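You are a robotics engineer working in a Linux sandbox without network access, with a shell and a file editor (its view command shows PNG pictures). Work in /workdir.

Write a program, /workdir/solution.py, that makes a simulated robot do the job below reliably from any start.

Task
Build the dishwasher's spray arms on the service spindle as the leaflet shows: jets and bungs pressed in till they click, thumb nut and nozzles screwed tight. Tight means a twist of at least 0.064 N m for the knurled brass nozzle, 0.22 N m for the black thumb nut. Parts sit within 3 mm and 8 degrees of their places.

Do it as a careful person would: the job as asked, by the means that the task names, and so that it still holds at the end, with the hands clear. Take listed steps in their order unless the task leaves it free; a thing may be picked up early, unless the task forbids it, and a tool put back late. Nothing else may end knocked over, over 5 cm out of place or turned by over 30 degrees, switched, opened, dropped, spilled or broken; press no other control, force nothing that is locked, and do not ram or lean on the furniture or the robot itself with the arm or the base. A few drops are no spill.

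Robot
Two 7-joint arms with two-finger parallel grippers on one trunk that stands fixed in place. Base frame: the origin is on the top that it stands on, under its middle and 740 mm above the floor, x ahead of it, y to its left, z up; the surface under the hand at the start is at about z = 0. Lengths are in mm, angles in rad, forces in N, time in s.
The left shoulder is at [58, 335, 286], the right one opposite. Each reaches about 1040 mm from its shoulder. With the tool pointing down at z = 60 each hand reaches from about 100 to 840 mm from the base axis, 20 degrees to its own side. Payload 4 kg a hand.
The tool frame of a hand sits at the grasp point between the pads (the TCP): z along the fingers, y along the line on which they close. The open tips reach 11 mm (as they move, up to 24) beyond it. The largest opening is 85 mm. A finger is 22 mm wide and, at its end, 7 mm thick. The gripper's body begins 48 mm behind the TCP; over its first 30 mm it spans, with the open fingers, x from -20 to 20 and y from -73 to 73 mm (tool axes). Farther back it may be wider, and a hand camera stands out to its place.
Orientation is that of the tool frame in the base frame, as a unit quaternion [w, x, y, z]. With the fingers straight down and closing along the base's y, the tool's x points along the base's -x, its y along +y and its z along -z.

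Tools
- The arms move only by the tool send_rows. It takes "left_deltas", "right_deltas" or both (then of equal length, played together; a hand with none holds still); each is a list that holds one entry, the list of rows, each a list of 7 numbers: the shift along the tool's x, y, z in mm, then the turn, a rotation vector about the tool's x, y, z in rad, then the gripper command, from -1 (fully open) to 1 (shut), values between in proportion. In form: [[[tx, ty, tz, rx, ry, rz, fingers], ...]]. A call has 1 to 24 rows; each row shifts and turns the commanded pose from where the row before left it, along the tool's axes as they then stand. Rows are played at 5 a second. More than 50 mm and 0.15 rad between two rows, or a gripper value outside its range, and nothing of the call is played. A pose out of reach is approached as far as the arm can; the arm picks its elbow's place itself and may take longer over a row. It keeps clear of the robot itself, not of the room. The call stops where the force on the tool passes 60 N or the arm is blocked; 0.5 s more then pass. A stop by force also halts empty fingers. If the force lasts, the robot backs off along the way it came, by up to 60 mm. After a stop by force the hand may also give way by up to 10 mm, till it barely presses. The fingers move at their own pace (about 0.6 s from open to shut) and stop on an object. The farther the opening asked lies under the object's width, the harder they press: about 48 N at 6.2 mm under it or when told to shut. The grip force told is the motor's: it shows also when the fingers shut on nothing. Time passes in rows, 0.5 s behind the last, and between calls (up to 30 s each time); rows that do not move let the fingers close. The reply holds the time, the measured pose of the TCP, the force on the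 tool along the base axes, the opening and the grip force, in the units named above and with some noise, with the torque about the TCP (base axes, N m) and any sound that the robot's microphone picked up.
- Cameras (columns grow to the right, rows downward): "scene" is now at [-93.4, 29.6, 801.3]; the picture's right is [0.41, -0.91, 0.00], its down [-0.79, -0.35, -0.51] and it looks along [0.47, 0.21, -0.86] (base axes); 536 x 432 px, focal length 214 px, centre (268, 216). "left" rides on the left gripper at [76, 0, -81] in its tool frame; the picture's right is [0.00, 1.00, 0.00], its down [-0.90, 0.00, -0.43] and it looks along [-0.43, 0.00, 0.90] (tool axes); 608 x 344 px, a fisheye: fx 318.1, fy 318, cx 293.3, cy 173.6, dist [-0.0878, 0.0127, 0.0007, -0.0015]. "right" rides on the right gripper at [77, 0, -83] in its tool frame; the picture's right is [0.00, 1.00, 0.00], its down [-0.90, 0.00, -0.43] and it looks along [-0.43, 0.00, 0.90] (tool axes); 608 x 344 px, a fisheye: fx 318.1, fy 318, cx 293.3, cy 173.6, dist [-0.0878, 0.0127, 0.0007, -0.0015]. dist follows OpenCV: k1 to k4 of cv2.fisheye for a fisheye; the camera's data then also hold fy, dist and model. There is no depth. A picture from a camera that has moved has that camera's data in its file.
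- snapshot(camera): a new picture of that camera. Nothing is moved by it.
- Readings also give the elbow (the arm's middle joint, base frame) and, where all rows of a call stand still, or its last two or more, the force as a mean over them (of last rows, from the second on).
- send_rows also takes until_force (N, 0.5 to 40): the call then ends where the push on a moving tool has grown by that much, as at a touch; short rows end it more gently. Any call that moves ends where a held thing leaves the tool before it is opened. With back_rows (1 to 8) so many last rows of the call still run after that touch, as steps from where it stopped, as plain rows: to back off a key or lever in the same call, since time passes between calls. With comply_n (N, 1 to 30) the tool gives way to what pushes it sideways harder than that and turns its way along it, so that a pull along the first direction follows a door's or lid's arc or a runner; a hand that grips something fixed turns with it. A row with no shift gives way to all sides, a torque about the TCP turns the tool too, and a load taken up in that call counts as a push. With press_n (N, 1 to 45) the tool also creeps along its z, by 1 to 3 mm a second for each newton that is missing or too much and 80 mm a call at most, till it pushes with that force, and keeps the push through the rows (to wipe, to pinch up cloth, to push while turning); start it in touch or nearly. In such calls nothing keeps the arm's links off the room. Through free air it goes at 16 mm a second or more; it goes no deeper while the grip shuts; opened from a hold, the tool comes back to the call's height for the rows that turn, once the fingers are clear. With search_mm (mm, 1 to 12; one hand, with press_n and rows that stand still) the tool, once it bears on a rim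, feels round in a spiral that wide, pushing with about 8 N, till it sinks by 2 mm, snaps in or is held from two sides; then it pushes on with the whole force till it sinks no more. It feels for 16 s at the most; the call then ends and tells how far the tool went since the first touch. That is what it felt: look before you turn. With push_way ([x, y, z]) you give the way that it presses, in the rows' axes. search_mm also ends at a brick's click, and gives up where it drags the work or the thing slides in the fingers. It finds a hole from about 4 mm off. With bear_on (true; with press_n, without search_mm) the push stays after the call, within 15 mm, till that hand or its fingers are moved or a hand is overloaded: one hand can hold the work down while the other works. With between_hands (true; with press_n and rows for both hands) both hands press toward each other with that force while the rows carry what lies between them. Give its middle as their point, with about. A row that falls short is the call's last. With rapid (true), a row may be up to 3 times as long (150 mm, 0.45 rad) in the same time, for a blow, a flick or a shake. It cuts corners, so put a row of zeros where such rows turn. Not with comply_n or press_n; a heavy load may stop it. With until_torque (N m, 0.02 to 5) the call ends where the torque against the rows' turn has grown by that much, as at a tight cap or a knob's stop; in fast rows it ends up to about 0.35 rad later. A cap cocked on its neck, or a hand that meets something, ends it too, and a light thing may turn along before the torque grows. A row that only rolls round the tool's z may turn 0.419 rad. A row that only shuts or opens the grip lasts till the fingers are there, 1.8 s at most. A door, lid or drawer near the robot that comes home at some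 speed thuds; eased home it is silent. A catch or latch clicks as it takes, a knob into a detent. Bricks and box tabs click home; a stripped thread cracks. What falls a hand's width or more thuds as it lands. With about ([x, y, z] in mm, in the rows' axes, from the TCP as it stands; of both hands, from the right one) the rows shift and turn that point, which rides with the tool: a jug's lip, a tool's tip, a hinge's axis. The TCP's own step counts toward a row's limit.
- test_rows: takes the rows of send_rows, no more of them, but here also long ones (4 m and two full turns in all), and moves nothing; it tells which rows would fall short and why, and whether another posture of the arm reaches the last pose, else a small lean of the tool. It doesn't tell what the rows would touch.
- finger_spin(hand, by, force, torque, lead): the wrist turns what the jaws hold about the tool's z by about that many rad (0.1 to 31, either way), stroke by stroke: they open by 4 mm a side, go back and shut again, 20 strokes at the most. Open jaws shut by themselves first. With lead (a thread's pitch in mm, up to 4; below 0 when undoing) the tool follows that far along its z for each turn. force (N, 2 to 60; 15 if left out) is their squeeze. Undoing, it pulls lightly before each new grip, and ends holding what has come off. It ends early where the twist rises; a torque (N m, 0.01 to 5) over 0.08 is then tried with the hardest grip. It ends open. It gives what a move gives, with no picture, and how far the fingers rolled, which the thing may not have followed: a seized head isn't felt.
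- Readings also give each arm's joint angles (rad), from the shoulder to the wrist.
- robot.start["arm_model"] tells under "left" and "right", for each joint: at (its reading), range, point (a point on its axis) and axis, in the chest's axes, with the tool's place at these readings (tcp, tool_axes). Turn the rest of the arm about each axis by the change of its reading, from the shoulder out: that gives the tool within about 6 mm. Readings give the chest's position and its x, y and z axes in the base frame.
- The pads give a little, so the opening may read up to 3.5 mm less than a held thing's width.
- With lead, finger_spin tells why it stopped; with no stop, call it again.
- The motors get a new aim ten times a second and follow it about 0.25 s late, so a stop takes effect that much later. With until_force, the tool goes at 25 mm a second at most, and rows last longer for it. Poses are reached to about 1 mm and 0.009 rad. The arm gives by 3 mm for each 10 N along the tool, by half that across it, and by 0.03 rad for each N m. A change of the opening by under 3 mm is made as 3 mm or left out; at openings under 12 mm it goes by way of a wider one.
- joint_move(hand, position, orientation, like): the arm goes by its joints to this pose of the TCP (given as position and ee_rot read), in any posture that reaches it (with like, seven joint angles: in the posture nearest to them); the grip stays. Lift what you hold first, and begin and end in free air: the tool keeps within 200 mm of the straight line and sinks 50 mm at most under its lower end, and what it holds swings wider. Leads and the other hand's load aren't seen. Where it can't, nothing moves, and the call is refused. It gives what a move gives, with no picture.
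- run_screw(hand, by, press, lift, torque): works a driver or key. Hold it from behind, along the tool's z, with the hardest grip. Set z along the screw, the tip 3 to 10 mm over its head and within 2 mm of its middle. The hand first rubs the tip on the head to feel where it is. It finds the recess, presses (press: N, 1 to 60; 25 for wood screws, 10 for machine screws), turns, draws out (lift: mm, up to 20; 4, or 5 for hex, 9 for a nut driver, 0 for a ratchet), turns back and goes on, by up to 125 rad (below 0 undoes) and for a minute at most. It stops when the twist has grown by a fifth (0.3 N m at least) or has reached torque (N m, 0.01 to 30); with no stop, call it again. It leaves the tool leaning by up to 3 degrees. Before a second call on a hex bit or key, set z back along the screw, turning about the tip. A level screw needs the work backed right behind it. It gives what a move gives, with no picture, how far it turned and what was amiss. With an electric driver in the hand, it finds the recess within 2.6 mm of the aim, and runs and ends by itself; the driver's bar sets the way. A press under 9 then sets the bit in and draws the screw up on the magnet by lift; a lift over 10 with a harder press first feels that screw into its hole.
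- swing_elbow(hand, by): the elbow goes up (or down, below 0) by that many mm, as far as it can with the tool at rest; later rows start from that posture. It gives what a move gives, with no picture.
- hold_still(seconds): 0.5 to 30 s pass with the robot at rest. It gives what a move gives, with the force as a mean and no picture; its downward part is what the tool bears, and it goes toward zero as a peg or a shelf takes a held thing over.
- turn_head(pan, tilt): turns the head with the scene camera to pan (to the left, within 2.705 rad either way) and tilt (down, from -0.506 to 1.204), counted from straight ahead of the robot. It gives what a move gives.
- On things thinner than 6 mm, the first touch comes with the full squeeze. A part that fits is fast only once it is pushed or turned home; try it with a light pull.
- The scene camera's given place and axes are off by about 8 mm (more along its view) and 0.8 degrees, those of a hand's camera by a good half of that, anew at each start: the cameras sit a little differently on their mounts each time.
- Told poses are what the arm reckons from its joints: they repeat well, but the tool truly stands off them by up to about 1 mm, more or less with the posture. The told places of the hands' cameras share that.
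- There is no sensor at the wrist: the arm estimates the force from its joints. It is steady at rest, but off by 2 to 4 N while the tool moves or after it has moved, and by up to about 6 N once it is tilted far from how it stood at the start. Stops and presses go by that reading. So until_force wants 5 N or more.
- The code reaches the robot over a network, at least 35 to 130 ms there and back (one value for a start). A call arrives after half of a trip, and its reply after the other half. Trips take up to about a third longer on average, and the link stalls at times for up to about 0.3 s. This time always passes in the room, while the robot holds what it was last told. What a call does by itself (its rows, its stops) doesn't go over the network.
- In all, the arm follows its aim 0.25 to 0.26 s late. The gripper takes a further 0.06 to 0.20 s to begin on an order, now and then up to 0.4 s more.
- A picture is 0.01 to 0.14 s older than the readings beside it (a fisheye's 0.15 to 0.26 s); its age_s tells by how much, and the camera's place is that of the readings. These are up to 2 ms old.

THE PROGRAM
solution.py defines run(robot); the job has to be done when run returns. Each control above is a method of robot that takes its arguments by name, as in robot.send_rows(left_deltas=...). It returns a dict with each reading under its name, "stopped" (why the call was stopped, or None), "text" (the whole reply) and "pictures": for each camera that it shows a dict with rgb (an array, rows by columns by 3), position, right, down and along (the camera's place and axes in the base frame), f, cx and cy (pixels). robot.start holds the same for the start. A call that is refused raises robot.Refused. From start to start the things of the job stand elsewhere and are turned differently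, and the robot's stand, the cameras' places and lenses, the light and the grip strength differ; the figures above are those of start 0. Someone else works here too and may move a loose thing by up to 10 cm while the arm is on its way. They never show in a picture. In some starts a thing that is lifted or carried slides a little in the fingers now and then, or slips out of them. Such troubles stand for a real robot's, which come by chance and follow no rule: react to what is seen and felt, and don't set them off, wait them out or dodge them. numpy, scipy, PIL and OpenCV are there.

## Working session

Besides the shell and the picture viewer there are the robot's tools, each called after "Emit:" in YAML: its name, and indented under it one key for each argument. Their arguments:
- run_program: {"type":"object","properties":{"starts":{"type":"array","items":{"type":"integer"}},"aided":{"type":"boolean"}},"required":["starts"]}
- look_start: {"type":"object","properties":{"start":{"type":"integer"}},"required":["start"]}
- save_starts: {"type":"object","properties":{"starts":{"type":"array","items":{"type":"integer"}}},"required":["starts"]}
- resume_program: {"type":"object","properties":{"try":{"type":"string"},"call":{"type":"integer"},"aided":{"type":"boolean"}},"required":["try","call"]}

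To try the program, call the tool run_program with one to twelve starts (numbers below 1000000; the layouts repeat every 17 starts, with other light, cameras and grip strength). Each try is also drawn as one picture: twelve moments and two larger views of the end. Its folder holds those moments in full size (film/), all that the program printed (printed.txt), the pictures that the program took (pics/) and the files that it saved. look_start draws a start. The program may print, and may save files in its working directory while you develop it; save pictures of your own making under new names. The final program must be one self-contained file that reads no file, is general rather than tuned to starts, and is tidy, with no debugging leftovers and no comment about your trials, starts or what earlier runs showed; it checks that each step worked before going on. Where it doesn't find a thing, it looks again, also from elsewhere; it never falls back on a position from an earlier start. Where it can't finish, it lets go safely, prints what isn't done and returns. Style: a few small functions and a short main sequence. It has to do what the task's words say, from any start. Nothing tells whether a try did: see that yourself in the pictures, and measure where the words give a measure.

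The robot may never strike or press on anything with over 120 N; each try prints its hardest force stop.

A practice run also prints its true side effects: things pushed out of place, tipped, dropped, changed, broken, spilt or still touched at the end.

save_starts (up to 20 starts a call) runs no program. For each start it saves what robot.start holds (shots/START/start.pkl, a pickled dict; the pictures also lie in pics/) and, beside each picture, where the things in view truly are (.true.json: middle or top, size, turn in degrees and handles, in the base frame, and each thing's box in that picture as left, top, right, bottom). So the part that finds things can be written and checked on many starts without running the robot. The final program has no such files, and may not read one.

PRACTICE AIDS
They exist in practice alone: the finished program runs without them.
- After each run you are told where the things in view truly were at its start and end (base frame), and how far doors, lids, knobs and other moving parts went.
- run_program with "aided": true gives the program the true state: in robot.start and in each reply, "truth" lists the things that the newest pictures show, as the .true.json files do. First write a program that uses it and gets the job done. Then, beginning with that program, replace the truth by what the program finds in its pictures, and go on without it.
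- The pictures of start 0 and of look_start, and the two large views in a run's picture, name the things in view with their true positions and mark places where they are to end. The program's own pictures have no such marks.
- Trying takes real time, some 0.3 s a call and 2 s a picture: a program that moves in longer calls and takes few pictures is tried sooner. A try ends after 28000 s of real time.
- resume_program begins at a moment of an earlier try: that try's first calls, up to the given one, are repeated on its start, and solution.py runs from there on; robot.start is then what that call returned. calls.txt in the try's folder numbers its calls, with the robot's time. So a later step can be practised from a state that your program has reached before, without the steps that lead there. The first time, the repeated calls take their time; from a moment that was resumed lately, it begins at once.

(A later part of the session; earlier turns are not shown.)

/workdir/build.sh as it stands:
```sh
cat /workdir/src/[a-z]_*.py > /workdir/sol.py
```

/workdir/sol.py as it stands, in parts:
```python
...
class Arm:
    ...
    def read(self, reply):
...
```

```bash
cd /workdir && cat src/f_plan.py src/g_look.py
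```

```text
# ---------------------------------------------------------------- planning

TRAVEL = 155    # the height of the finger tips on their way from one place to the next
HOVER = 45      # how far above a grip the hand looks at the thing
STANDOFF = 130  # how far from a held thing the other hand begins to reach for it
SKIM = 1.3      # the finger tips' distance from what a thing lies on
SIDES = np.eye(4), turn("z", 180)   # the two ways round of a grip


@dataclass
class Grip:
    pose: np.ndarray    # of the tool in the thing's frame
    width: float
    cost: float = 0
    entry: float = 0    # how far the hand comes in from the side, to reach under something
    lays: bool = False  # it serves to lay a part down that stands on its head

    @property
    def free_foot(self):
        """How far the thing's foot stands out below the fingers."""
        return apply(self.pose, [[x, 0, reach(self.width)] for x in (-PAD, PAD)])[:, 2].min()


@dataclass
class Descent:
    """How an arm brings its hand straight down to a pose."""
    arm: Arm
    pose: np.ndarray
    top: np.ndarray
    joints: np.ndarray
    opening: float
    cost: float
    aside: np.ndarray   # from the pose to where the hand comes down


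def cheapest(options):
    return min(filter(None, options), key=lambda option: option.cost, default=None)


def pinch(width, tilt, x, z):
    """The tool leaning by tilt from z towards x, with the lower corner of the finger tips at (x, z)."""
    return shift(x, 0, z) @ turn("y", tilt) @ DOWN @ shift(PAD, 0, -reach(width))


def leans(kind, pose):
    """Tells whether a part rests aslant, which is hard to read from pictures."""
    return bool(kind.leans) and 0.3 < abs(pose[2, 2]) < 0.87


def stance(kind, pose):
    """1 for a part that stands upright, -1 for one upside down, 0 for one on its side."""
    return 0 if leans(kind, pose) else round(pose[2, 2])


def aliases(kind, pose):
    """The poses in which a thing looks the same."""
    if stance(kind, pose) or not kind.round:
        return [pose @ turn("z", a) for a in range(0, 360, 10 if kind.round else 180)]
    return [pose] if len(kind.pieces) > 1 else [pose, pose @ turned_over(kind)]


def upright_grip(kind):
    return Grip(pinch(kind.width, 0, PAD, kind.hold), kind.width)


def building_grips(kind, up):
    """Grips that leave the foot of a part in some stance free."""
    width = kind.width
    if not kind.round:
        return [Grip(pinch(width, tilt, x + PAD, kind.hold), width, abs(x) / 60 + abs(tilt) / 40)
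                for tilt, x in product((0, 20, 35), (-70, -40, -25, 25, 40, 70)) if up == 1]
    if up == 1:
        return [upright_grip(kind)] + [
            Grip(pinch(width, tilt, x, kind.hold) @ side, width, tilt / 50)
            for (tilt, x), side in product(((18, 7), (32, 4), (45, 3)), SIDES)]
    return [Grip(pinch(width, tilt, 2 * PAD * np.cos(np.radians(tilt)) - width / 2 + SKIM, z), width, 0.5 * (z < 8))
            for tilt, z in ((58, 5.5), (65, 5.5), (69, 8.5), (74, 8.5), (80, 8.5)) if up == 0]


def standing_grips(kind, end, height):
    """Grips from above and from ever farther aside, at a height over the end that a round part stands on."""
    slants = (0, PAD, 0), (32, 4, 25), (45, 3, 50), (58, 0, 50), (70, -2, 50)
    return [Grip(end @ pinch(kind.width, tilt, x, height) @ side, kind.width, 2 + tilt / 50, entry)
            for (tilt, x, entry), side in product(slants, SIDES)]


def moving_grips(kind, up):
    """Grips that only serve to take a part in some stance somewhere else."""
    if not kind.round:
        if up == 1:
            return building_grips(kind, up)
        roll, width, height = (180, kind.width, kind.height) if up else (90, kind.height, kind.width)
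        return [Grip(inv(settled(kind, "x", roll)) @ pinch(width, 0, x + PAD, height - 12) @ side, width, abs(x) / 30)
                for x, side in product((20, -20, 40, -40, 70, -70), SIDES)]
    if up == 1:
        return building_grips(kind, up) + standing_grips(kind, np.eye(4), kind.height / 2)
    if up == -1:
        laying = pinch(kind.width, 135, SKIM - kind.width / 2, kind.height - 17)
        return [Grip(laying @ side, kind.width, lays=True) for side in SIDES] + standing_grips(kind, turned_over(kind), 5)
    corners, grips = np.vstack(kind.pieces), []
    slants = (0, 11), (0, 16), (10, 9), (15, 16), (20, 6), (30, 4), (40, 2), (55, 0), (68, -2), (78, -3)
    for a, (tilt, x), side in product(range(0, 360, 15), slants, SIDES):
        ground = shift(-kind.width / 2, 0, 0.55 * kind.height) @ turn("y", 90) @ turn("z", a)
        across = apply(inv(ground), corners)[:, 1]
        width = np.ptp(across)
        for roll in (0, 12, -12) if tilt < 20 else (0,):
            axle = ground @ shift(0, across.min() + width / 2, kind.width / 2) @ turn("x", roll)
            grips.append(Grip(axle @ pinch(width, tilt, x, SKIM + abs(roll) / 3 - kind.width / 2) @ side, width,
                              tilt / 50 + (x > PAD) / 2 + abs(roll) / 10 + 1.5 * (a % 90 > 0) + 0.7 * (a % 180 > 0),
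                              entry=50 * (tilt > 50)))
    return grips


def descent(scene, arm, pose, grip, thing=None, near=None):
    """How an arm gets its fingers round a thing for a grip at a pose, in a posture near some joint angles, or None."""
    near = arm.joints if near is None else near
    gap, aside = partial(scene.gap, skip=thing), unit(pose[:3, 2] * [-1, -1, 0]) * grip.entry
    foot = shift(*aside) @ pose
    top = shift(z=max(TRAVEL - apply(pose, UP * reach(grip.width))[2], 60)) @ foot
    way = [top, shift(z=HOVER) @ foot, pose]
    if not np.isfinite(arm.posture(way, near)[1]):
        return None
    for spare in (14, 7) if grip.width else (0,):
        hand = hand_balls(round(grip.width + spare))
        if gap(carried([shift(*aside * i / 5) @ pose for i in range(5 if grip.entry else 1)], hand)) < 0.2:
            continue
        room = gap(carried([shift(z=h) @ foot for h in (4, 12, 25, 45, 70, 100)], hand))
        if room > (4 if spare > 7 else 1.2):
            joints, effort = arm.posture(way, near, gap)
            cost = grip.cost + effort + 0.4 * max(5 - room, 0) + 0.4 * (spare == 7) + scene.whim()
            return None if joints is None else Descent(arm, pose, top, joints, grip.width + spare, cost, aside)
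    return None


def descent_to(scene, arm, grip, kind, pose, thing=None, near=None):
    """The best descent that puts a grip on a thing at a pose."""
    return cheapest(descent(scene, arm, alias @ grip.pose, grip, thing, near) for alias in aliases(kind, pose))


@dataclass
class Carry:
    thing: Thing
    grip: Grip
    take: Descent
    leave: Descent

    @property
    def cost(self):
        return self.take.cost + self.leave.cost + 0.7 * self.take.arm.parked


def seatings(scene, seat, up):
    """For a part in some stance: the grips with which it can be seated, each with its descent."""
    options = [(grip, descent_to(scene, arm, grip, seat.kind, seat.pose(scene.stand, seat.lowest(grip))))
               for arm, grip in product(scene.ready, building_grips(seat.kind, up))]
    return sorted((option for option in options if option[1]), key=lambda option: option[1].cost)


def best_carry(scene, thing, pose, options):
    """The best way to take a thing from a pose to its seat, or None."""
    best = None
    for grip, leave in options:
        if best is None or leave.cost + grip.cost < best.cost:
            take = descent_to(scene, leave.arm, grip, thing.kind, pose, thing, leave.joints)
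            best = cheapest([best, take and Carry(thing, grip, take, leave)])
    return best


def plan_building(scene, seat, things):
    """The best way to take one of some things straight to a seat, or None."""
    stances = {thing: stance(seat.kind, thing.pose) for thing in things if not leans(seat.kind, thing.pose)}
    options = {up: seatings(scene, seat, up) for up in set(stances.values())}
    return cheapest(best_carry(scene, thing, thing.pose, options[up]) for thing, up in stances.items())


def free_grounds(scene, arm, thing):
    """For one free place on the bench after another, the ways in which a thing could be turned there; roomy ones first."""
    kind, y = thing.kind, scene.stand.middle[1]
    places = np.array([(x, y + dy, 0) for x in range(180 if kind.round else 120, 521, 30) for dy in range(-390, 391, 30)])
    effort = (np.abs(np.linalg.norm((places - arm.shoulder)[:, :2], axis=1) - 430)
              + 0.4 * np.linalg.norm(places - thing.middle, axis=1))
    headings = range(0, 360, 360 if kind.round and stance(kind, thing.pose) == 1 else 30)
    for x_spare, y_spare in (40, 40), (10, 25):
        x_half, y_half = kind.span + x_spare, (kind.span if kind.round else kind.width / 2) + y_spare
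        footprint = fill((-x_half, x_half), (-y_half, y_half), (3, 19), 8)
        for place in places[effort.argsort()]:
            grounds = [shift(*place) @ turn("z", a) for a in headings]
            grounds = [ground for ground in grounds if scene.gap(carried(ground, footprint), thing) > 2]
            if grounds:
                yield grounds


def leaving_attitudes(kind, up, grip):
    """How a part is let go, and how it is taken up later; a spray arm on its edge is leant till it falls flat."""
    if not kind.round:
        return settled(kind, "x", 45 * (up == 0)), np.eye(4)
    if up == 0 or grip.lays:
        return [settled(kind, "y", -90)] * 2
    return np.eye(4) if up == 1 else turned_over(kind), np.eye(4)


def counter_grip(kind, grip):
    """The other hand's grip on a spray arm, from its other face."""
    return turn("z", 180) @ turned_over(kind) @ grip


def plan_leaving(scene, take, thing, grip, seat):
    """The best descent that leaves a thing on the free bench, such that it can be taken from there to a seat.

    A spray arm that lies upside down is left there by the other hand.
    """
    kind, arm, near, up = thing.kind, take.arm, take.joints, stance(thing.kind, thing.pose)
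    if up == -1 and not kind.round:
        arm, near, grip = scene.other(arm), None, replace(grip, pose=counter_grip(kind, grip.pose))
    first, later = leaving_attitudes(kind, up, grip)
    options = seatings(scene, seat, stance(kind, later))
    places = list(islice(free_grounds(scene, arm, thing), 90))
    for grounds in places[::max(len(places) // 30, 1)]:
        leaves = []
        for ground in grounds:
            leave = descent_to(scene, arm, grip, kind, ground @ first, thing, near)
            onward = leave and best_carry(scene, thing, ground @ later, options)
            if onward:
                leave.cost += onward.cost
                leaves.append(leave)
        if leaves:
            return cheapest(leaves)
    return None


def plan_meeting(scene, giver, taker, across):
    """Where one hand holds its load out to the other, which comes in from across: both tool poses and postures."""
    gap, plans = partial(scene.gap, skip=giver.load), []
    for x, y, z, a, roll in product((300, 400, 500), (0, 120, -120), (200, 280, 360), (0, 30, -30), range(0, 360, 90)):
        pose = shift(x, y, z) @ turn("z", a) @ turn("x", 90 * np.sign(giver.shoulder[1])) @ turn("z", roll)
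        ways = [pose, pose @ shift(z=-STANDOFF)], [pose @ across @ shift(z=-STANDOFF), pose @ across]
        if min(gap(carried(way, bulk(arm))) for way, arm in zip(ways, (giver, taker))) > 20:
            (first, effort), (second, more) = (arm.posture(way, arm.joints, gap) for way, arm in zip(ways, (giver, taker)))
            plans.append((effort + more + z / 100 + scene.whim(), (pose, first), (ways[1][0], second)))
    cost, *plan = min(plans, key=lambda plan: plan[0], default=[np.inf])
    if not np.isfinite(cost):
        raise Setback("the hands find no place to meet")
    return plan


def plan_moving(scene, thing, seat):
    """A way to move a thing to where it is easier to take, or None."""
    takes = []
    for grip in sorted(moving_grips(thing.kind, stance(thing.kind, thing.pose)), key=lambda grip: grip.cost):
        if len(takes) > 3 and grip.cost > min(cost for cost, _, _ in takes):
            break
        for arm in scene.ready:
            take = descent_to(scene, arm, grip, thing.kind, thing.pose, thing)
            if take:
                takes.append((take.cost + 0.7 * arm.parked, grip, take))
    for _, grip, take in sorted(takes, key=lambda option: option[0])[:4]:
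        leave = plan_leaving(scene, take, thing, replace(grip, entry=0), seat)
        if leave:
            return Carry(thing, grip, take, leave)
    return None


# ---------------------------------------------------------------- looking

OVERVIEW = [(340, 380, 0), (300, 700, 45), (560, 640, 30), (640, 330, 0), (580, 40, -20), (330, 60, -45)]
STOCK = {BIG_BLOCK: 1, SMALL_BLOCK: 1, WASH_ARM: 1, RINSE_ARM: 1, JET: 6, BUNG: 2, NOZZLE: 2, RING: 1, SLEEVE: 1, NUT: 1}


def look(arm):
    time.sleep(0.3)     # pictures lag behind the arm
    return View(arm, arm.robot.snapshot(camera=arm.side)["pictures"][arm.side])


def camera_over(point, height, side, lean=0):
    """Tool poses from which the hand's camera sees a point from a side, from above or leaning down to it."""
    over = shift(*point[:2]) @ turn("z", side) @ turn("y", lean) @ shift(z=height)
    return [over @ turn("y", tilt) @ shift(45) @ CAMERA_AHEAD for tilt in (0, -15, 15)]


def overview(scene, arm):
    """Pictures of the bench before one arm, from above all that may stand on it."""
    views, mirror = [], np.sign(arm.shoulder[1])
    for x, y, a in OVERVIEW:
        if not scene.stand or abs(y * mirror - scene.stand.middle[1]) < 600:
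            if scene.visit(arm, [shift(x, y * mirror, TALLEST + 55) @ turn("z", a * mirror) @ CAMERA_AHEAD]):
                views.append(look(arm))
    return views


def find_stand(scene, views):
    for spot in spots(PLATE, views, 0.6):
        pose, score = identify(PLATE, views, spot, [])
        if score > 0.3:
            ahead = heading(pose[:, 0]) + 180 * (pose[0, 0] < 0)
            scene.stand = Thing(PLATE, shift(*pose[:2, 3]) @ turn("z", ahead), loose=False)
            return scene.things.append(scene.stand)


def calibrate(scene, arm, views):
    """Looks at the stand from all sides to learn how the camera sits on the hand; returns the pictures that can be trusted."""
    stand, close = scene.stand, []
    out = unit((stand.middle - arm.shoulder) * [1, 1, 0])
    for side, height in ((135, 190), (45, 230), (-45, 190), (-135, 230)):
        if any(scene.visit(arm, camera_over(stand.middle - out * back, height, heading(out) + side)) for back in (0, 90, 170)):
            close.append(look(arm))
    if len(close) < 3:
        return []
    shares = {view: view.share(PLATE.colour) for view in views + close}
    pose = fit(PLATE, stand.pose, shares, (12, 8, 5, 3, 2, 1.5, 1.5), 0.02 if scene.ready else 50, 0.01, 0.01, arm)
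    if match(PLATE, pose, shares) < 0.5:
        return []
    stand.pose = pose
    scene.ready.append(arm)
    return views + close


def in_work_area(scene, middle, far, x, y):
    """Tells whether a place near a point belongs to this job, rather than to the next one or to the leaflet."""
    i, j = np.round((np.array([x, y]) - CORNER[:2]) / CELL).astype(int)
    return np.hypot(x - middle[0], y - middle[1]) < far and abs(y - scene.stand.middle[1]) < 520 and scene.heights[i, j] < 100


def survey(scene):
    """Finds the stand, the parts, and what else is in the way."""
    views = []
    for arm in scene.arms:
        arm.nudge(UP * max(TALLEST + 55 - arm.pose[2, 3], 0), 40)
    for arm in scene.arms:
        if not scene.stand or np.linalg.norm((scene.stand.middle - arm.shoulder)[:2]) < 830:
            scene.use(arm)
            wide = overview(scene, arm)
            if not scene.stand:
                find_stand(scene, wide)
            if scene.stand:
                scene.set_clutter(clutter(views + wide, scene.things))
                views += calibrate(scene, arm, wide)
    if not scene.ready:
        raise Setback("the stand is not to be seen")
    scene.set_clutter(clutter(views, scene.things))
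    for view in views:
        view.hide(scene.fixtures)
    for kind, count in STOCK.items():
        scene.things += detect(kind, count, views, scene.things, partial(in_work_area, scene, scene.stand.middle, np.inf))
    scene.set_clutter(clutter(views, scene.things))
    for kind, count in STOCK.items():
        if kind.hold:
            scene.lost += [Thing(kind, scene.stand.pose)] * (count - sum(thing.kind is kind for thing in scene.things))


def glance(scene, point, side, lean):
    """A picture of a place on the bench, by whichever arm gets there."""
    for arm in sorted(scene.ready, key=lambda arm: np.linalg.norm(point - arm.shoulder) + 300 * arm.parked):
        out = unit((point - arm.shoulder) * [1, 1, 0])
        scene.use(arm)
        arm.asked = FULL
        for height, along in product((200, 280), (0, 90, -90, 170)):
            if scene.visit(arm, camera_over(point + out * along, height, side + (0 if lean else heading(out)), lean)):
                arm.fingers(FULL)
                view = look(arm)
                return [view]
    return []


def lookalikes(scene, kind):
    """The solids of known things that the colour does not tell from a kind."""
    return [s for thing in scene.things for s in thing.solids
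            if thing.kind.colour == kind.colour or kind.colour == "grey" and thing.kind.colour in COLOURLESS]


def seek(scene, lost):
    """Looks for a lost thing: near its last place, under the spray arms, and all over the bench."""
    kind, near = lost.kind, lost.middle
    looks = [(np.array([x, scene.stand.middle[1] + y, 0]), (60, -60), 0) for x in (210, 450) for y in range(-400, 401, 200)]
    looks += [(apply(scene.stand.pose @ SPINDLE, [0, y, 0]), (155, 205), 40) for y in (70, -70)]
    looks.sort(key=lambda item: np.linalg.norm(item[0] - near))
    found = []
    for place, sides, lean in [(near * [1, 1, 0], (60, -60), 0), *looks]:
        views = [view for side in sides for view in glance(scene, place, side + 10 * scene.whim(), lean)]
        views += lost.views
        for view in views:
            view.hide(scene.fixtures + lookalikes(scene, kind))
        for middle, far in (near, 15), (place, 110 if lean else 190):
            found += detect(kind, 1, views, scene.things, partial(in_work_area, scene, middle, far))
        if any(thing.score > 0.7 for thing in found):
            break
    if not found:
        raise Setback(f"a {kind.name} is not to be found")
    thing = max(found, key=lambda thing: thing.score)
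    thing.sure = np.linalg.norm(thing.middle - near) < 3
    scene.things.append(thing)
    scene.set_clutter(scene.heights * ~(covered(thing) & (scene.heights < 60)))


def close_look(scene, arm, thing):
    """Mends a thing's pose by a picture from just above it; returns the move that the hand's aim needs."""
    kind, before, view = thing.kind, thing.pose, look(arm)
    view.hide(scene.fixtures)
    close, views = {view: view.share(kind.colour)}, (*thing.views, view)
    if len(edges(view, close[view], kind, before, 1)[0]) < 20 or view.drowns(kind.colour, thing.middle):
        return np.eye(4)
    pose = fit(kind, before, close, (6, 4, 2, 1.5))
    there = match(kind, pose, close) > 0.45
    if kind.round:
        there = there and (thing.sure or not lies_otherwise(scene, kind, pose, views))
        spin = Rotation.align_vectors([pose[:3, 2]], [before[:3, 2]])[0].as_matrix()
        pose = frame(apply(pose, kind.middle), spin) @ shift(*-thing.middle) @ before
    else:
        pose = fit(kind, pose, clearest(views, kind.colour, thing.middle, 6), (6, 3, 1.5))
    if there and np.linalg.norm(apply(pose, kind.middle) - thing.middle) < (5 if kind.round else 3):
        thing.pose = pose
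    elif not thing.sure:
        thing.gone, thing.views = True, (view,)
        raise Setback(f"the {kind.name} does not lie as it did")
    return thing.pose @ inv(before)


def lies_otherwise(scene, kind, pose, views):
    """Tells whether the pictures favour another attitude for a round part."""
    other, score = identify(kind, views, (*apply(pose, kind.middle)[:2], 0), scene.things)
    tilt = angle(other[:3, 2], pose[:3, 2])
    if tilt > 150:
        return len(views) > 1 and len(kind.pieces) > 1 and (abs(pose[2, 2]) < 0.5 or kind is NUT)
    return len(views) > 1 and tilt > 15 and score > match(kind, pose, clearest(views, kind.colour, pose[:3, 3])) + 0.03


def has_slid(scene, arm):
    """Tells by a picture whether a small coloured part has slid along the finger pads."""
    view, kind = look(arm), arm.load.kind
    view.seen[:] = 1
    view.hide([s for thing in scene.things if thing.kind is kind and not thing.loose for s in thing.solids])
    share = ramp(view.share(kind.colour), 0, 0.3) * view.seen + (1 - view.seen) / 2
    slides, steps = np.arange(-12, 13), np.arange(-14, 15, 2)
    scores = np.zeros(len(slides))
    for i, slide in enumerate(slides):
        points, pixels, ways = outline(view, kind, arm.pose @ shift(slide) @ inv(arm.grip))
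        between = np.abs(apply(inv(arm.pose), points)[:, 1]) < kind.width / 4
        scores[i] = np.mean(-np.sign(steps) * sample(share, pixels[between, None] + ways[between, None] * steps[:, None]))
    return scores.max() > scores[np.abs(slides) <= 3].max() + 0.05
```

```bash
cd /workdir && cat src/h_steps.py; echo ------; cat dev.py
```

```text
# ---------------------------------------------------------------- handling

def come_over(scene, way, height):
    """Brings the hand to a height above the end of a descent."""
    arm = way.arm
    scene.use(arm)
    depth = scene.leeway(arm, way.top) if arm.load else 0
    if not scene.travel(arm, shift(z=-depth) @ way.top, arm.raised(way.joints, -depth) if depth else way.joints):
        raise Setback(f"no free way for the {arm.side} arm")
    if not arm.load:
        arm.asked = way.opening
    if not arm.glide(shift(*way.aside + UP * height) @ way.pose, 25):
        raise Setback("something is in the hand's way")


def rise(arm, height=TRAVEL):
    """Takes the hand up into free air, the way that it came."""
    if arm.aside.any():
        aside, arm.aside = arm.aside, np.zeros(3)
        arm.nudge(aside + UP * 2, 5)
    tips = apply(arm.pose, UP * reach(arm.opening))[2]
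    if tips < height - 5:
        arm.nudge(UP * 12, 6)
        arm.nudge(UP * max(height - tips - 12, 0), 25)


def reach_round(arm, pose, aside):
    """Brings the open fingers round a thing; tells whether they got there."""
    if arm.lower(shift(*aside) @ pose) > 4.5:
        return False
    if arm.reply["stopped"]:
        arm.nudge(UP)
    if aside.any():
        arm.aside = aside
        arm.glide(pose, 4, until_force=8)
    return np.linalg.norm((arm.pose - pose)[:3, 3]) < 5


def take(scene, carry):
    way, thing = carry.take, carry.thing
    arm = way.arm
    come_over(scene, way, HOVER)
    pose = close_look(scene, arm, thing) @ way.pose
    thing.views, thing.sure, thing.gone = (), False, True
    arm.glide(shift(*way.aside + UP * (thing.kind.height + 6)) @ pose, 15)
    if not reach_round(arm, pose, way.aside):
        raise Setback(f"the fingers do not get round the {thing.kind.name}")
    if not arm.close_on(carry.grip.width, 0.8 * min(thing.kind.width, carry.grip.width)):
        arm.fingers(way.opening)
        raise Setback(f"the fingers missed the {thing.kind.name}")
    if not thing.kind.round:
        arm.fingers(0)
    arm.load_up(thing, carry.grip.pose, way)
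    thing.gone = False
    rise(arm, TRAVEL - scene.leeway(arm, way.top))


def let_go(arm, opening):
    if arm.load:
        arm.unload()
    arm.fingers(opening)
    rise(arm)


def hand_over(scene, carry):
    """Passes a spray arm from one hand to the other, which turns it over."""
    giver, taker, thing, width = carry.take.arm, carry.leave.arm, carry.thing, carry.grip.width
    grip = counter_grip(thing.kind, giver.grip)
    offer, wait = plan_meeting(scene, giver, taker, inv(giver.grip) @ grip)
    offered = scene.travel(giver, *offer)
    thing.pose, thing.gone = giver.pose @ inv(giver.grip), True
    if not (offered and scene.travel(taker, *wait)):
        raise Setback("the hands find no way to each other")
    taker.fingers(width + 20)
    caught = taker.glide(thing.pose @ grip, 10, until_force=12) and taker.close_on(width, 0.8 * width)
    if caught:
        taker.fingers(0)
        taker.load_up(giver.unload(), grip, carry.leave)
    free = giver if caught else taker
    free.fingers(width + 20)
    free.glide(free.pose @ shift(z=-STANDOFF), 15)
    if not caught:
        raise Setback(f"the other hand missed the {thing.kind.name}")


def put_down(scene, leave):
    """Leaves the held thing on the bench."""
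    arm, thing = leave.arm, leave.arm.load
    come_over(scene, leave, 18)
    pose = shift(*leave.aside) @ leave.pose
    arm.lower(shift(z=-1) @ pose)
    if abs(pose[2, 1]) > 0.5:
        arm.aside, thing.gone = -25 * pose[:3, 2], True
    let_go(arm, leave.opening)
    thing.pose = pose @ inv(arm.grip)


def feel_in(arm, goal):
    """Feels for the hole that the held part bears beside, and sets it straight again; tells whether it went in."""
    sank = "sank" in (arm.press(12, search_mm=7)["stopped"] or "")
    if angle(arm.pose[:3, 1], goal[:3, 1]) + angle(arm.pose[:3, 2], goal[:3, 2]) > 1.5:
        arm.glide(shift(*((arm.pose - goal) @ inv(arm.grip))[:3, 3]) @ goal)
    return sank


def wiggle(arm):
    """Turns a spray arm to and fro on the spindle; tells whether it dropped between the stand's cheeks."""
    pivot, height = apply(inv(arm.grip), [0, 0, 0]), arm.pose[2, 3]
    for degrees in (1, -2, 3.5, -5):
        rows = [[0, 0, 0, *np.radians(degrees) / 8 * arm.pose[2, :3]]] * 8
        arm.press(6, rows, about=pivot.tolist())
        if height - arm.pose[2, 3] > 3:
            return True
    return False


def work_down(arm, seat, goal, depth, above):
    """Brings a part from so far above a goal down to it, so deep below the rim, feeling its way wherever it catches."""
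    limit = min(depth - 4, 5)
    while above > limit:
        found = feel_in(arm, goal) or (not seat.kind.round and 5 < arm.pose[2, 3] - goal[2, 3] < 18 and wiggle(arm))
        before, above = above, arm.lower(shift(z=goal[2, 3] - 2 - arm.pose[2, 3]) @ arm.pose) - 2
        limit = min(depth - (0 if found else 2), 5)
        if above > max(limit, before - 5):
            raise Setback(f"the {seat.kind.name} does not go down")


def regrip(seat):
    """Has a part put back and taken anew, unless that was done twice already."""
    if seat.slides < 2:
        seat.slides += 1
        raise Setback(f"the {seat.kind.name} has slid in the fingers")


def bring_in(scene, carry, seat):
    """Takes the held part onto the spindle or into its hole."""
    arm, goal, depth = carry.leave.arm, carry.leave.pose, seat.rim - seat.lowest(carry.grip)
    come_over(scene, carry.leave, depth + 10)
    if seat.in_arm and has_slid(scene, arm):
        regrip(seat)
    arm.fingers(0)
    above = arm.lower(shift(z=-2) @ goal) - 2
    if above > depth + 4.5:
        regrip(seat)
    work_down(arm, seat, goal, depth, above)


def fell_in(carry):
    """Feels whether a part that slipped out right over its seat has landed there."""
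    way, width = carry.leave, carry.grip.width
    arm = way.arm
    if not carry.thing.gone or np.linalg.norm((arm.pose - way.pose)[:2, 3]) > 10:
        return False
    arm.fingers(way.opening)
    there = arm.glide(shift(z=arm.pose[2, 3] - way.pose[2, 3]) @ way.pose) and arm.lower(way.pose) < 3
    there = there and arm.close_on(width, width - 2.5)
    arm.fingers(way.opening)
    return there


def insert(scene, carry, seat):
    """Leaves the held part on the spindle or in its hole."""
    seat.clicks, seat.turned = scene.clicks, 0
    try:
        bring_in(scene, carry, seat)
    except Setback:
        if not fell_in(carry):
            raise
    seat.part, carry.thing.loose, carry.thing.gone = carry.thing, False, False
    let_go(carry.leave.arm, carry.leave.opening)
    seat.part.pose = seat.pose(scene.stand, seat.rest)


def descent_on(scene, part, grip, sweep=0):
    """The best descent on a seated part; with sweep, the hand needs room to turn by so much either way."""
    ways = [descent(scene, arm, alias @ grip.pose, grip, part)
            for arm, alias in product(scene.ready, aliases(part.kind, part.pose))]
    for way in filter(None, ways):
        way.cost += 0.7 * way.arm.parked
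        if sweep:
            swept = [way.pose @ turn("z", a) for a in np.linspace(-sweep, sweep, sweep // 8)]
            way.cost += max(4 - scene.gap(carried(swept, hand_balls(round(way.opening))), part), 0)
    if not any(ways):
        raise Setback(f"no hand gets at the {part.kind.name}")
    return cheapest(ways)


def clear_seat(scene, seat):
    """Picks up a part that has missed its seat, if it still lies there, to be put back on the bench."""
    kind, part, grip = seat.kind, seat.part, upright_grip(seat.kind)
    seat.part, part.loose, part.gone = None, True, True
    empty_hands(scene)
    way = descent_on(scene, part, replace(grip, width=kind.width + 22))
    arm, leave = way.arm, plan_leaving(scene, way, part, grip, seat)
    come_over(scene, way, kind.height + 4)
    if leave and arm.lower(way.pose) < 3 and arm.close_on(2 * kind.span, 0.6 * kind.width):
        arm.load_up(part, grip.pose, leave)
    else:
        arm.fingers(way.opening)


def press_home(scene, seat):
    """Presses on a part's head with shut fingers till it clicks."""
    way = descent_on(scene, seat.part, Grip(pinch(0, 0, PAD, seat.kind.height), 0))
    arm = way.arm
    come_over(scene, way, 10)
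    if abs(arm.lower(shift(z=-6) @ way.pose) - 5.5) > 4.5 and scene.clicks == seat.clicks:
        raise Misplaced(f"the {seat.kind.name} does not stand in its hole")
    for force in (25, 35, 45):
        if scene.clicks == seat.clicks or force == 25:
            arm.press(force, np.zeros((8, 6)))
    for _ in range(6):
        if scene.clicks == seat.clicks and arm.force[2] < 53:
            arm.nudge(arm.force * [0.1, 0.1, 0] - UP * 1.5, 0.8)
    rise(arm)
    if scene.clicks == seat.clicks:
        raise Setback(f"the {seat.kind.name} does not click")


def screw_tight(scene, seat):
    """Turns a part down its thread till the twist rises."""
    kind = seat.kind
    way = descent_on(scene, seat.part, upright_grip(kind), 180)
    arm, whole = way.arm, 2 * np.pi * (seat.rest - seat.home) / seat.lead
    come_over(scene, way, kind.height + 4)
    if arm.lower(way.pose) > 3:
        raise Misplaced(f"the {kind.name} stands askew")
    arm.fingers(0)
    if not -3 < arm.opening - kind.width < 1.2:
        arm.fingers(way.opening)
        raise Misplaced(f"the {kind.name} is not on its thread")
    tight, limit = False, seat.turned + 1.4 * whole
    for _ in range(8):
        if not tight and seat.turned < limit:
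            reply = arm.do("finger_spin", hand=arm.side, by=25, force=15, lead=seat.lead, torque=seat.twist)
            seat.turned += reply["fingers rolled"]
            tight = "twist" in (reply["stopped"] or "") and reply["fingers rolled"] < 2
    arm.fingers(way.opening)
    rise(arm)
    if not tight and seat.turned > 2.5 * whole:
        raise Misplaced(f"the {kind.name} does not take its thread")
    if not tight or seat.turned < 0.7 * whole:
        raise Setback(f"the {kind.name} does not screw tight")


# ---------------------------------------------------------------- the job

TRIES = 12


def move_aside(scene, things, seat):
    """Takes one of some things to the free bench, if need be from closer and closer to the clutter."""
    for margin, thing in product((CELL / 2, 0, -CELL / 2, -CELL), things):
        scene.margin = margin
        carry = plan_moving(scene, thing, seat)
        scene.margin = CELL / 2
        if carry:
            take(scene, carry)
            thing.gone = leans(thing.kind, thing.pose)
            if carry.leave.arm is not carry.take.arm:
                hand_over(scene, carry)
            return put_down(scene, carry.leave)
    for thing in things:
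        thing.gone, thing.views = True, ()
    raise Setback(f"no hand gets at the {seat.kind.name}")


def empty_hands(scene):
    """Lifts the hands into free air, and puts back what they hold."""
    for arm in scene.arms:
        rise(arm)
        if arm.load:
            thing = arm.load
            put_down(scene, arm.origin)
            thing.gone = True


def recover(scene):
    """Gets the hands empty and finds again what has gone astray."""
    empty_hands(scene)
    scene.lost += [thing for thing in scene.things if thing.gone]
    scene.things = [thing for thing in scene.things if not thing.gone]
    while scene.lost:
        seek(scene, scene.lost[0])
        scene.lost.pop(0)


def persist(scene, seat, step):
    """Does a step, and after a setback tries it again."""
    for scene.setbacks in range(TRIES):
        try:
            recover(scene)
            return step(scene, seat)
        except Setback as setback:
            note(scene, setback)
            if scene.setbacks == TRIES - 1:
                raise


def clear_stand(scene, seat):
    """Moves the parts of a kind off the stand, before the spray arms cover them."""
    for thing in list(scene.things):
        if thing.loose and thing.kind is seat.kind and scene.stand.inside(thing.middle) > 0:
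            move_aside(scene, [thing], seat)


def fit_part(scene, seat):
    for _ in range(3):
        if seat.part is None:
            things = [thing for thing in scene.things if thing.loose and thing.kind is seat.kind]
            carry = plan_building(scene, seat, things)
            if carry:
                take(scene, carry)
                insert(scene, carry, seat)
            else:
                move_aside(scene, things, seat)
                recover(scene)
    if seat.part is None:
        raise Setback(f"the {seat.kind.name} cannot be brought to its place")
    try:
        if seat.home < seat.rest:
            (screw_tight if seat.lead else press_home)(scene, seat)
    except Misplaced:
        clear_seat(scene, seat)
        raise
    seat.part.pose = seat.pose(scene.stand, seat.home)


def note(scene, text):
    pass


def withdraw(scene):
    """Lets go of all and draws the hands back."""
    with suppress(Setback):
        empty_hands(scene)
    for arm in scene.arms:
        with suppress(Setback):
            if arm.load:
                arm.lower(shift(z=-arm.pose[2, 3]) @ arm.pose)
                let_go(arm, arm.opening + 14)
            scene.park(arm)


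def run(robot):
    scene, todo = Scene([Arm(robot, "left"), Arm(robot, "right")]), leaflet()
    try:
        survey(scene)
        for seat in {seat.kind: seat for seat in todo}.values():
            persist(scene, seat, clear_stand)
        while todo:
            persist(scene, todo[0], fit_part)
            todo.pop(0)
    except Setback as setback:
        print(f"Stopped, as {setback}. Not done:", ", ".join(seat.kind.name for seat in todo))
    withdraw(scene)
------


# ======== development tail (logging only) ========
import pickle as _pk, traceback as _tb
np.set_printoptions(precision=1, suppress=True, linewidth=170)
_L = open('log.txt', 'w', buffering=1); _S = dict(t=0, n=0, views=[], truth=None)
def _log(*a): print('%7.1f' % _S['t'], *a, file=_L)
def note(sc, text):
    _log('!! SETBACK', text); print('%.0f setback: %s' % (_S['t'], text))
    _pk.dump(dict(things=[(t.kind.name, t.pose, t.loose) for t in sc.things], H=sc.heights, joints=[a.joints for a in sc.arms], ready=[a.side for a in sc.ready]), open('scene%d.pkl' % _S['t'], 'wb'))
class _Proxy:
    def __init__(s, r): s._r = r; s.start = r.start; s.Refused = r.Refused
    def __getattr__(s, name):
        def call(**k):
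            _S['n'] += 1
            try: o = getattr(s._r, name)(**k)
            except s.Refused as e: _log('   #%d' % _S['n'], name, 'REFUSED', e); raise
            _S['t'] = o.get('time', _S['t'])
            if name == 'snapshot': _S['truth'] = o.get('truth'); _S['pic'] = o['pictures'][k['camera']]; return o
            side = k.get('hand') or ('left' if 'left_deltas' in k else 'right')
            ex = ' | '.join(l for l in o['text'].split('\n') if not l.startswith(('left_', 'right_', 'chest', 'head', 'time')) and 'joints allow' not in l)
            ex = ex.replace("the force on the tool changed by as much as was asked; the commanded pose now lies on the row's line, as far along as the tool got", 'FORCE')
            opts = {a: (np.round(b, 2).tolist() if not isinstance(b, str) else b) for a, b in k.items() if a not in ('hand', 'left_deltas', 'right_deltas', 'position', 'orientation', 'like', 'push_way')}
            _log('   #%d' % _S['n'], name[:5], side[0], opts or '', np.array(o[side + '_position']), 'F', np.array(o[side + '_force']), 'w', o[side + '_opening'], 'g%.0f' % o[side + '_grasp_force'], ex[:330])
            return o
        return call
def _true(kind, near):
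    c = [t for t in _S['truth'] or [] if kind.name in t['name'] and 'leaf' not in t['name']]
    if not c: return ''
    t = min(c, key=lambda t: np.linalg.norm(np.array(t['centre']) - near))
    return 'TRUE err %s tilt %d yaw %d' % (near - t['centre'], t['tilt'], t['yaw'])
def _th(t): return '%s %s tilt %.0f hd %.1f' % (t.kind.name, t.middle, angle(t.pose[:3, 2], UP), heading(-t.pose[:3, 2] if t.kind.round else t.pose[:3, 0]))
def _wrap(name, before=None, after=None):
    f = globals()[name]
    def g(*a, **k):
        if before: _log(name, before(*a, **k))
        t = time.process_time(); r = f(*a, **k)
        if after: _log(name, '->', after(r, *a, **k), '(%.1fs)' % (time.process_time() - t))
        return r
    globals()[name] = g
def _carry(c, *a): return c and '%s by %s tilt %.0f/%.0f grip %.1f cost %.1f/%.1f spare %.0f/%.0f to %s' % (_th(c.thing), c.take.arm.side, angle(c.take.pose[:3, 2], -UP), angle(c.leave.pose[:3, 2], -UP), c.grip.cost, c.take.cost, c.leave.cost, c.take.opening - c.grip.width, c.leave.opening - c.grip.width, c.leave.pose[:3, 3])
def _keep(v, arm):
    _S['views'].append(dict(side=arm.side, pic=dict(_S['pic']), pose=arm.pose, w=arm.opening, truth=_S['truth'], lens=arm.lens, time=_S['t'], n=_S['n'])); return 'view %d' % (len(_S['views']) - 1)
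_wrap('look', after=_keep)
_wrap('plan_building', after=_carry); _wrap('plan_moving', after=_carry)
_wrap('survey', after=lambda r, sc: '\n' + '\n'.join('      ' + _th(t) for t in sc.things) + '\n' + str([(a.side, a.lens[:3, 3]) for a in sc.ready]))
_wrap('seek', lambda sc, l: (l.kind.name, l.middle), lambda r, sc, l: _th(sc.things[-1]) + ' score %.2f ' % sc.things[-1].score + _true(l.kind, sc.things[-1].middle))
_wrap('close_look', after=lambda r, sc, arm, t: '%s moved %s %s' % (_th(t), t.middle - apply(inv(r), t.middle), _true(t.kind, t.middle)))
_wrap('insert', lambda sc, c, s: (s.kind.name, s.x, s.y, c.leave.pose[:3, 3]))
_wrap('hand_over', lambda sc, c: c.leave.pose[:3, 3])
for _n in ('press_home', 'screw_tight', 'fit_part', 'clear_seat'): _wrap(_n, lambda sc, s: (s.kind.name, s.x, s.y))
_wrap('put_down', lambda sc, l: l.pose[:3, 3]); _wrap('wiggle', lambda *a: ''); _wrap('take', lambda sc, c: c.take.pose[:3, 3])
_run = run
def run(robot):
    try: _run(_Proxy(robot))
    except Exception: _log(_tb.format_exc()); raise
    finally: _pk.dump(_S['views'], open('views.pkl', 'wb')); print('time %.0f, cpu %.0f' % (_S['t'], time.process_time()))
```

```bash
cd /workdir && cp -r src tmp/src_043 && sh build.sh && awk 'length > 120 {print FILENAME":"FNR": "length": "$0}' src/*.py; python3 -m pyflakes sol.py; cat tmp/ed.py; python3 - <<'E'
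import ast,re
src=open('sol.py').read()
t=ast.parse(src)
names=[]
for n in ast.walk(t):
    if isinstance(n,(ast.FunctionDef,ast.ClassDef)): names.append(n.name)
    if isinstance(n,ast.alias): names.append(n.asname or n.name)
for n in t.body:
    if isinstance(n,ast.Assign):
        for x in ast.walk(n.targets[0]):
            if isinstance(x,ast.Name): names.append(x.id)
for k in names:
    if len(re.findall(r'\b'+k+r'\b',src))<2: print('unused',k)
for n in ast.walk(t):
    if isinstance(n,ast.FunctionDef):
        L=n.end_lineno-n.lineno+1
        if L>22: print(n.name,L)
        st={x.id for x in ast.walk(n) if isinstance(x,ast.Name) and isinstance(x.ctx,ast.Store)}|{a.arg for a in n.args.args}
        ld={x.id for x in ast.walk(n) if isinstance(x,ast.Name) and isinstance(x.ctx,ast.Load)}
        u=st-ld-{'_','self'}
        if u: print('unused local',n.name,u)
E
```

```text
src/b_kinds.py:57: 124:     corners = np.array([(x * i, y * j, z) for x, y in quarter for i, j, z in product((1, -1), (1, -1), (0, height))], float)
src/c_scene.py:9: 122: ROBOT = placed(shift(), [rod(75, (0, 900))]) + [s for y in (330, -330) for s in placed(shift(60, y), [rod(62, (0, 345))])]
src/c_scene.py:74: 124:             lifts = [260 - pose[2, 3] - self.leeway(arm, shift(z=260 - pose[2, 3]) @ pose) for pose in arm.forward(vias)[2]]
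src/d_vision.py:167: 124:             slope = np.einsum("nkj,nj->nk", view.project(points[:, None] + np.eye(3)) - view.project(points)[:, None], ways)
src/d_vision.py:176: 121:             step = np.linalg.solve(rows.T * weights @ rows + np.diag(stiff), rows.T @ (weights * misses) - stiff * total)
src/e_find.py:25: 124:         votes += np.max([np.roll(drop, np.round(way * (radius + more) / -2).astype(int), (0, 1)) for more in (-2, 0, 2)], 0)
src/e_find.py:168: 127:     for pose, score in sorted((identify(kind, views, spot, things) for spot in places[:count + 5]), key=lambda pair: -pair[1]):
src/f_plan.py:101: 122:         return [Grip(laying @ side, kind.width, lays=True) for side in SIDES] + standing_grips(kind, turned_over(kind), 5)
src/f_plan.py:179: 123:     """For one free place on the bench after another, the ways in which a thing could be turned there; roomy ones first."""
src/f_plan.py:181: 122:     places = np.array([(x, y + dy, 0) for x in range(180 if kind.round else 120, 521, 30) for dy in range(-390, 391, 30)])
src/f_plan.py:240: 123:             (first, effort), (second, more) = (arm.posture(way, arm.joints, gap) for way, arm in zip(ways, (giver, taker)))
src/g_look.py:6: 121: STOCK = {BIG_BLOCK: 1, SMALL_BLOCK: 1, WASH_ARM: 1, RINSE_ARM: 1, JET: 6, BUNG: 2, NOZZLE: 2, RING: 1, SLEEVE: 1, NUT: 1}
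src/g_look.py:40: 127:     """Looks at the stand from all sides to learn how the camera sits on the hand; returns the pictures that can be trusted."""
src/g_look.py:44: 127:         if any(scene.visit(arm, camera_over(stand.middle - out * back, height, heading(out) + side)) for back in (0, 90, 170)):
src/g_look.py:60: 126:     return np.hypot(x - middle[0], y - middle[1]) < far and abs(y - scene.stand.middle[1]) < 520 and scene.heights[i, j] < 100
src/g_look.py:83: 122:         scene.things += detect(kind, count, views, scene.things, partial(in_work_area, scene, scene.stand.middle, np.inf))
src/g_look.py:113: 124:     looks = [(np.array([x, scene.stand.middle[1] + y, 0]), (60, -60), 0) for x in (210, 450) for y in range(-400, 401, 200)]
src/g_look.py:177: 122:         scores[i] = np.mean(-np.sign(steps) * sample(share, pixels[between, None] + ways[between, None] * steps[:, None]))
def sub(f,a,b):
    f='/workdir/src/'+f; s=open(f).read(); assert s.count(a)==1,(f,a,s.count(a)); open(f,'w').write(s.replace(a,b))
def between(f,a,b,new):
    f='/workdir/src/'+f; s=open(f).read(); assert s.count(a)==1,(f,a,s.count(a)); i=s.index(a); j=s.index(b,i+1) if b else len(s); open(f,'w').write(s[:i]+new+s[j:])
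unused run
unused __post_init__
outline 23
fit 30
moving_grips 25
survey 25
screw_tight 24
unused local note {'scene', 'text'}
python3.13: No module named pyflakes
```

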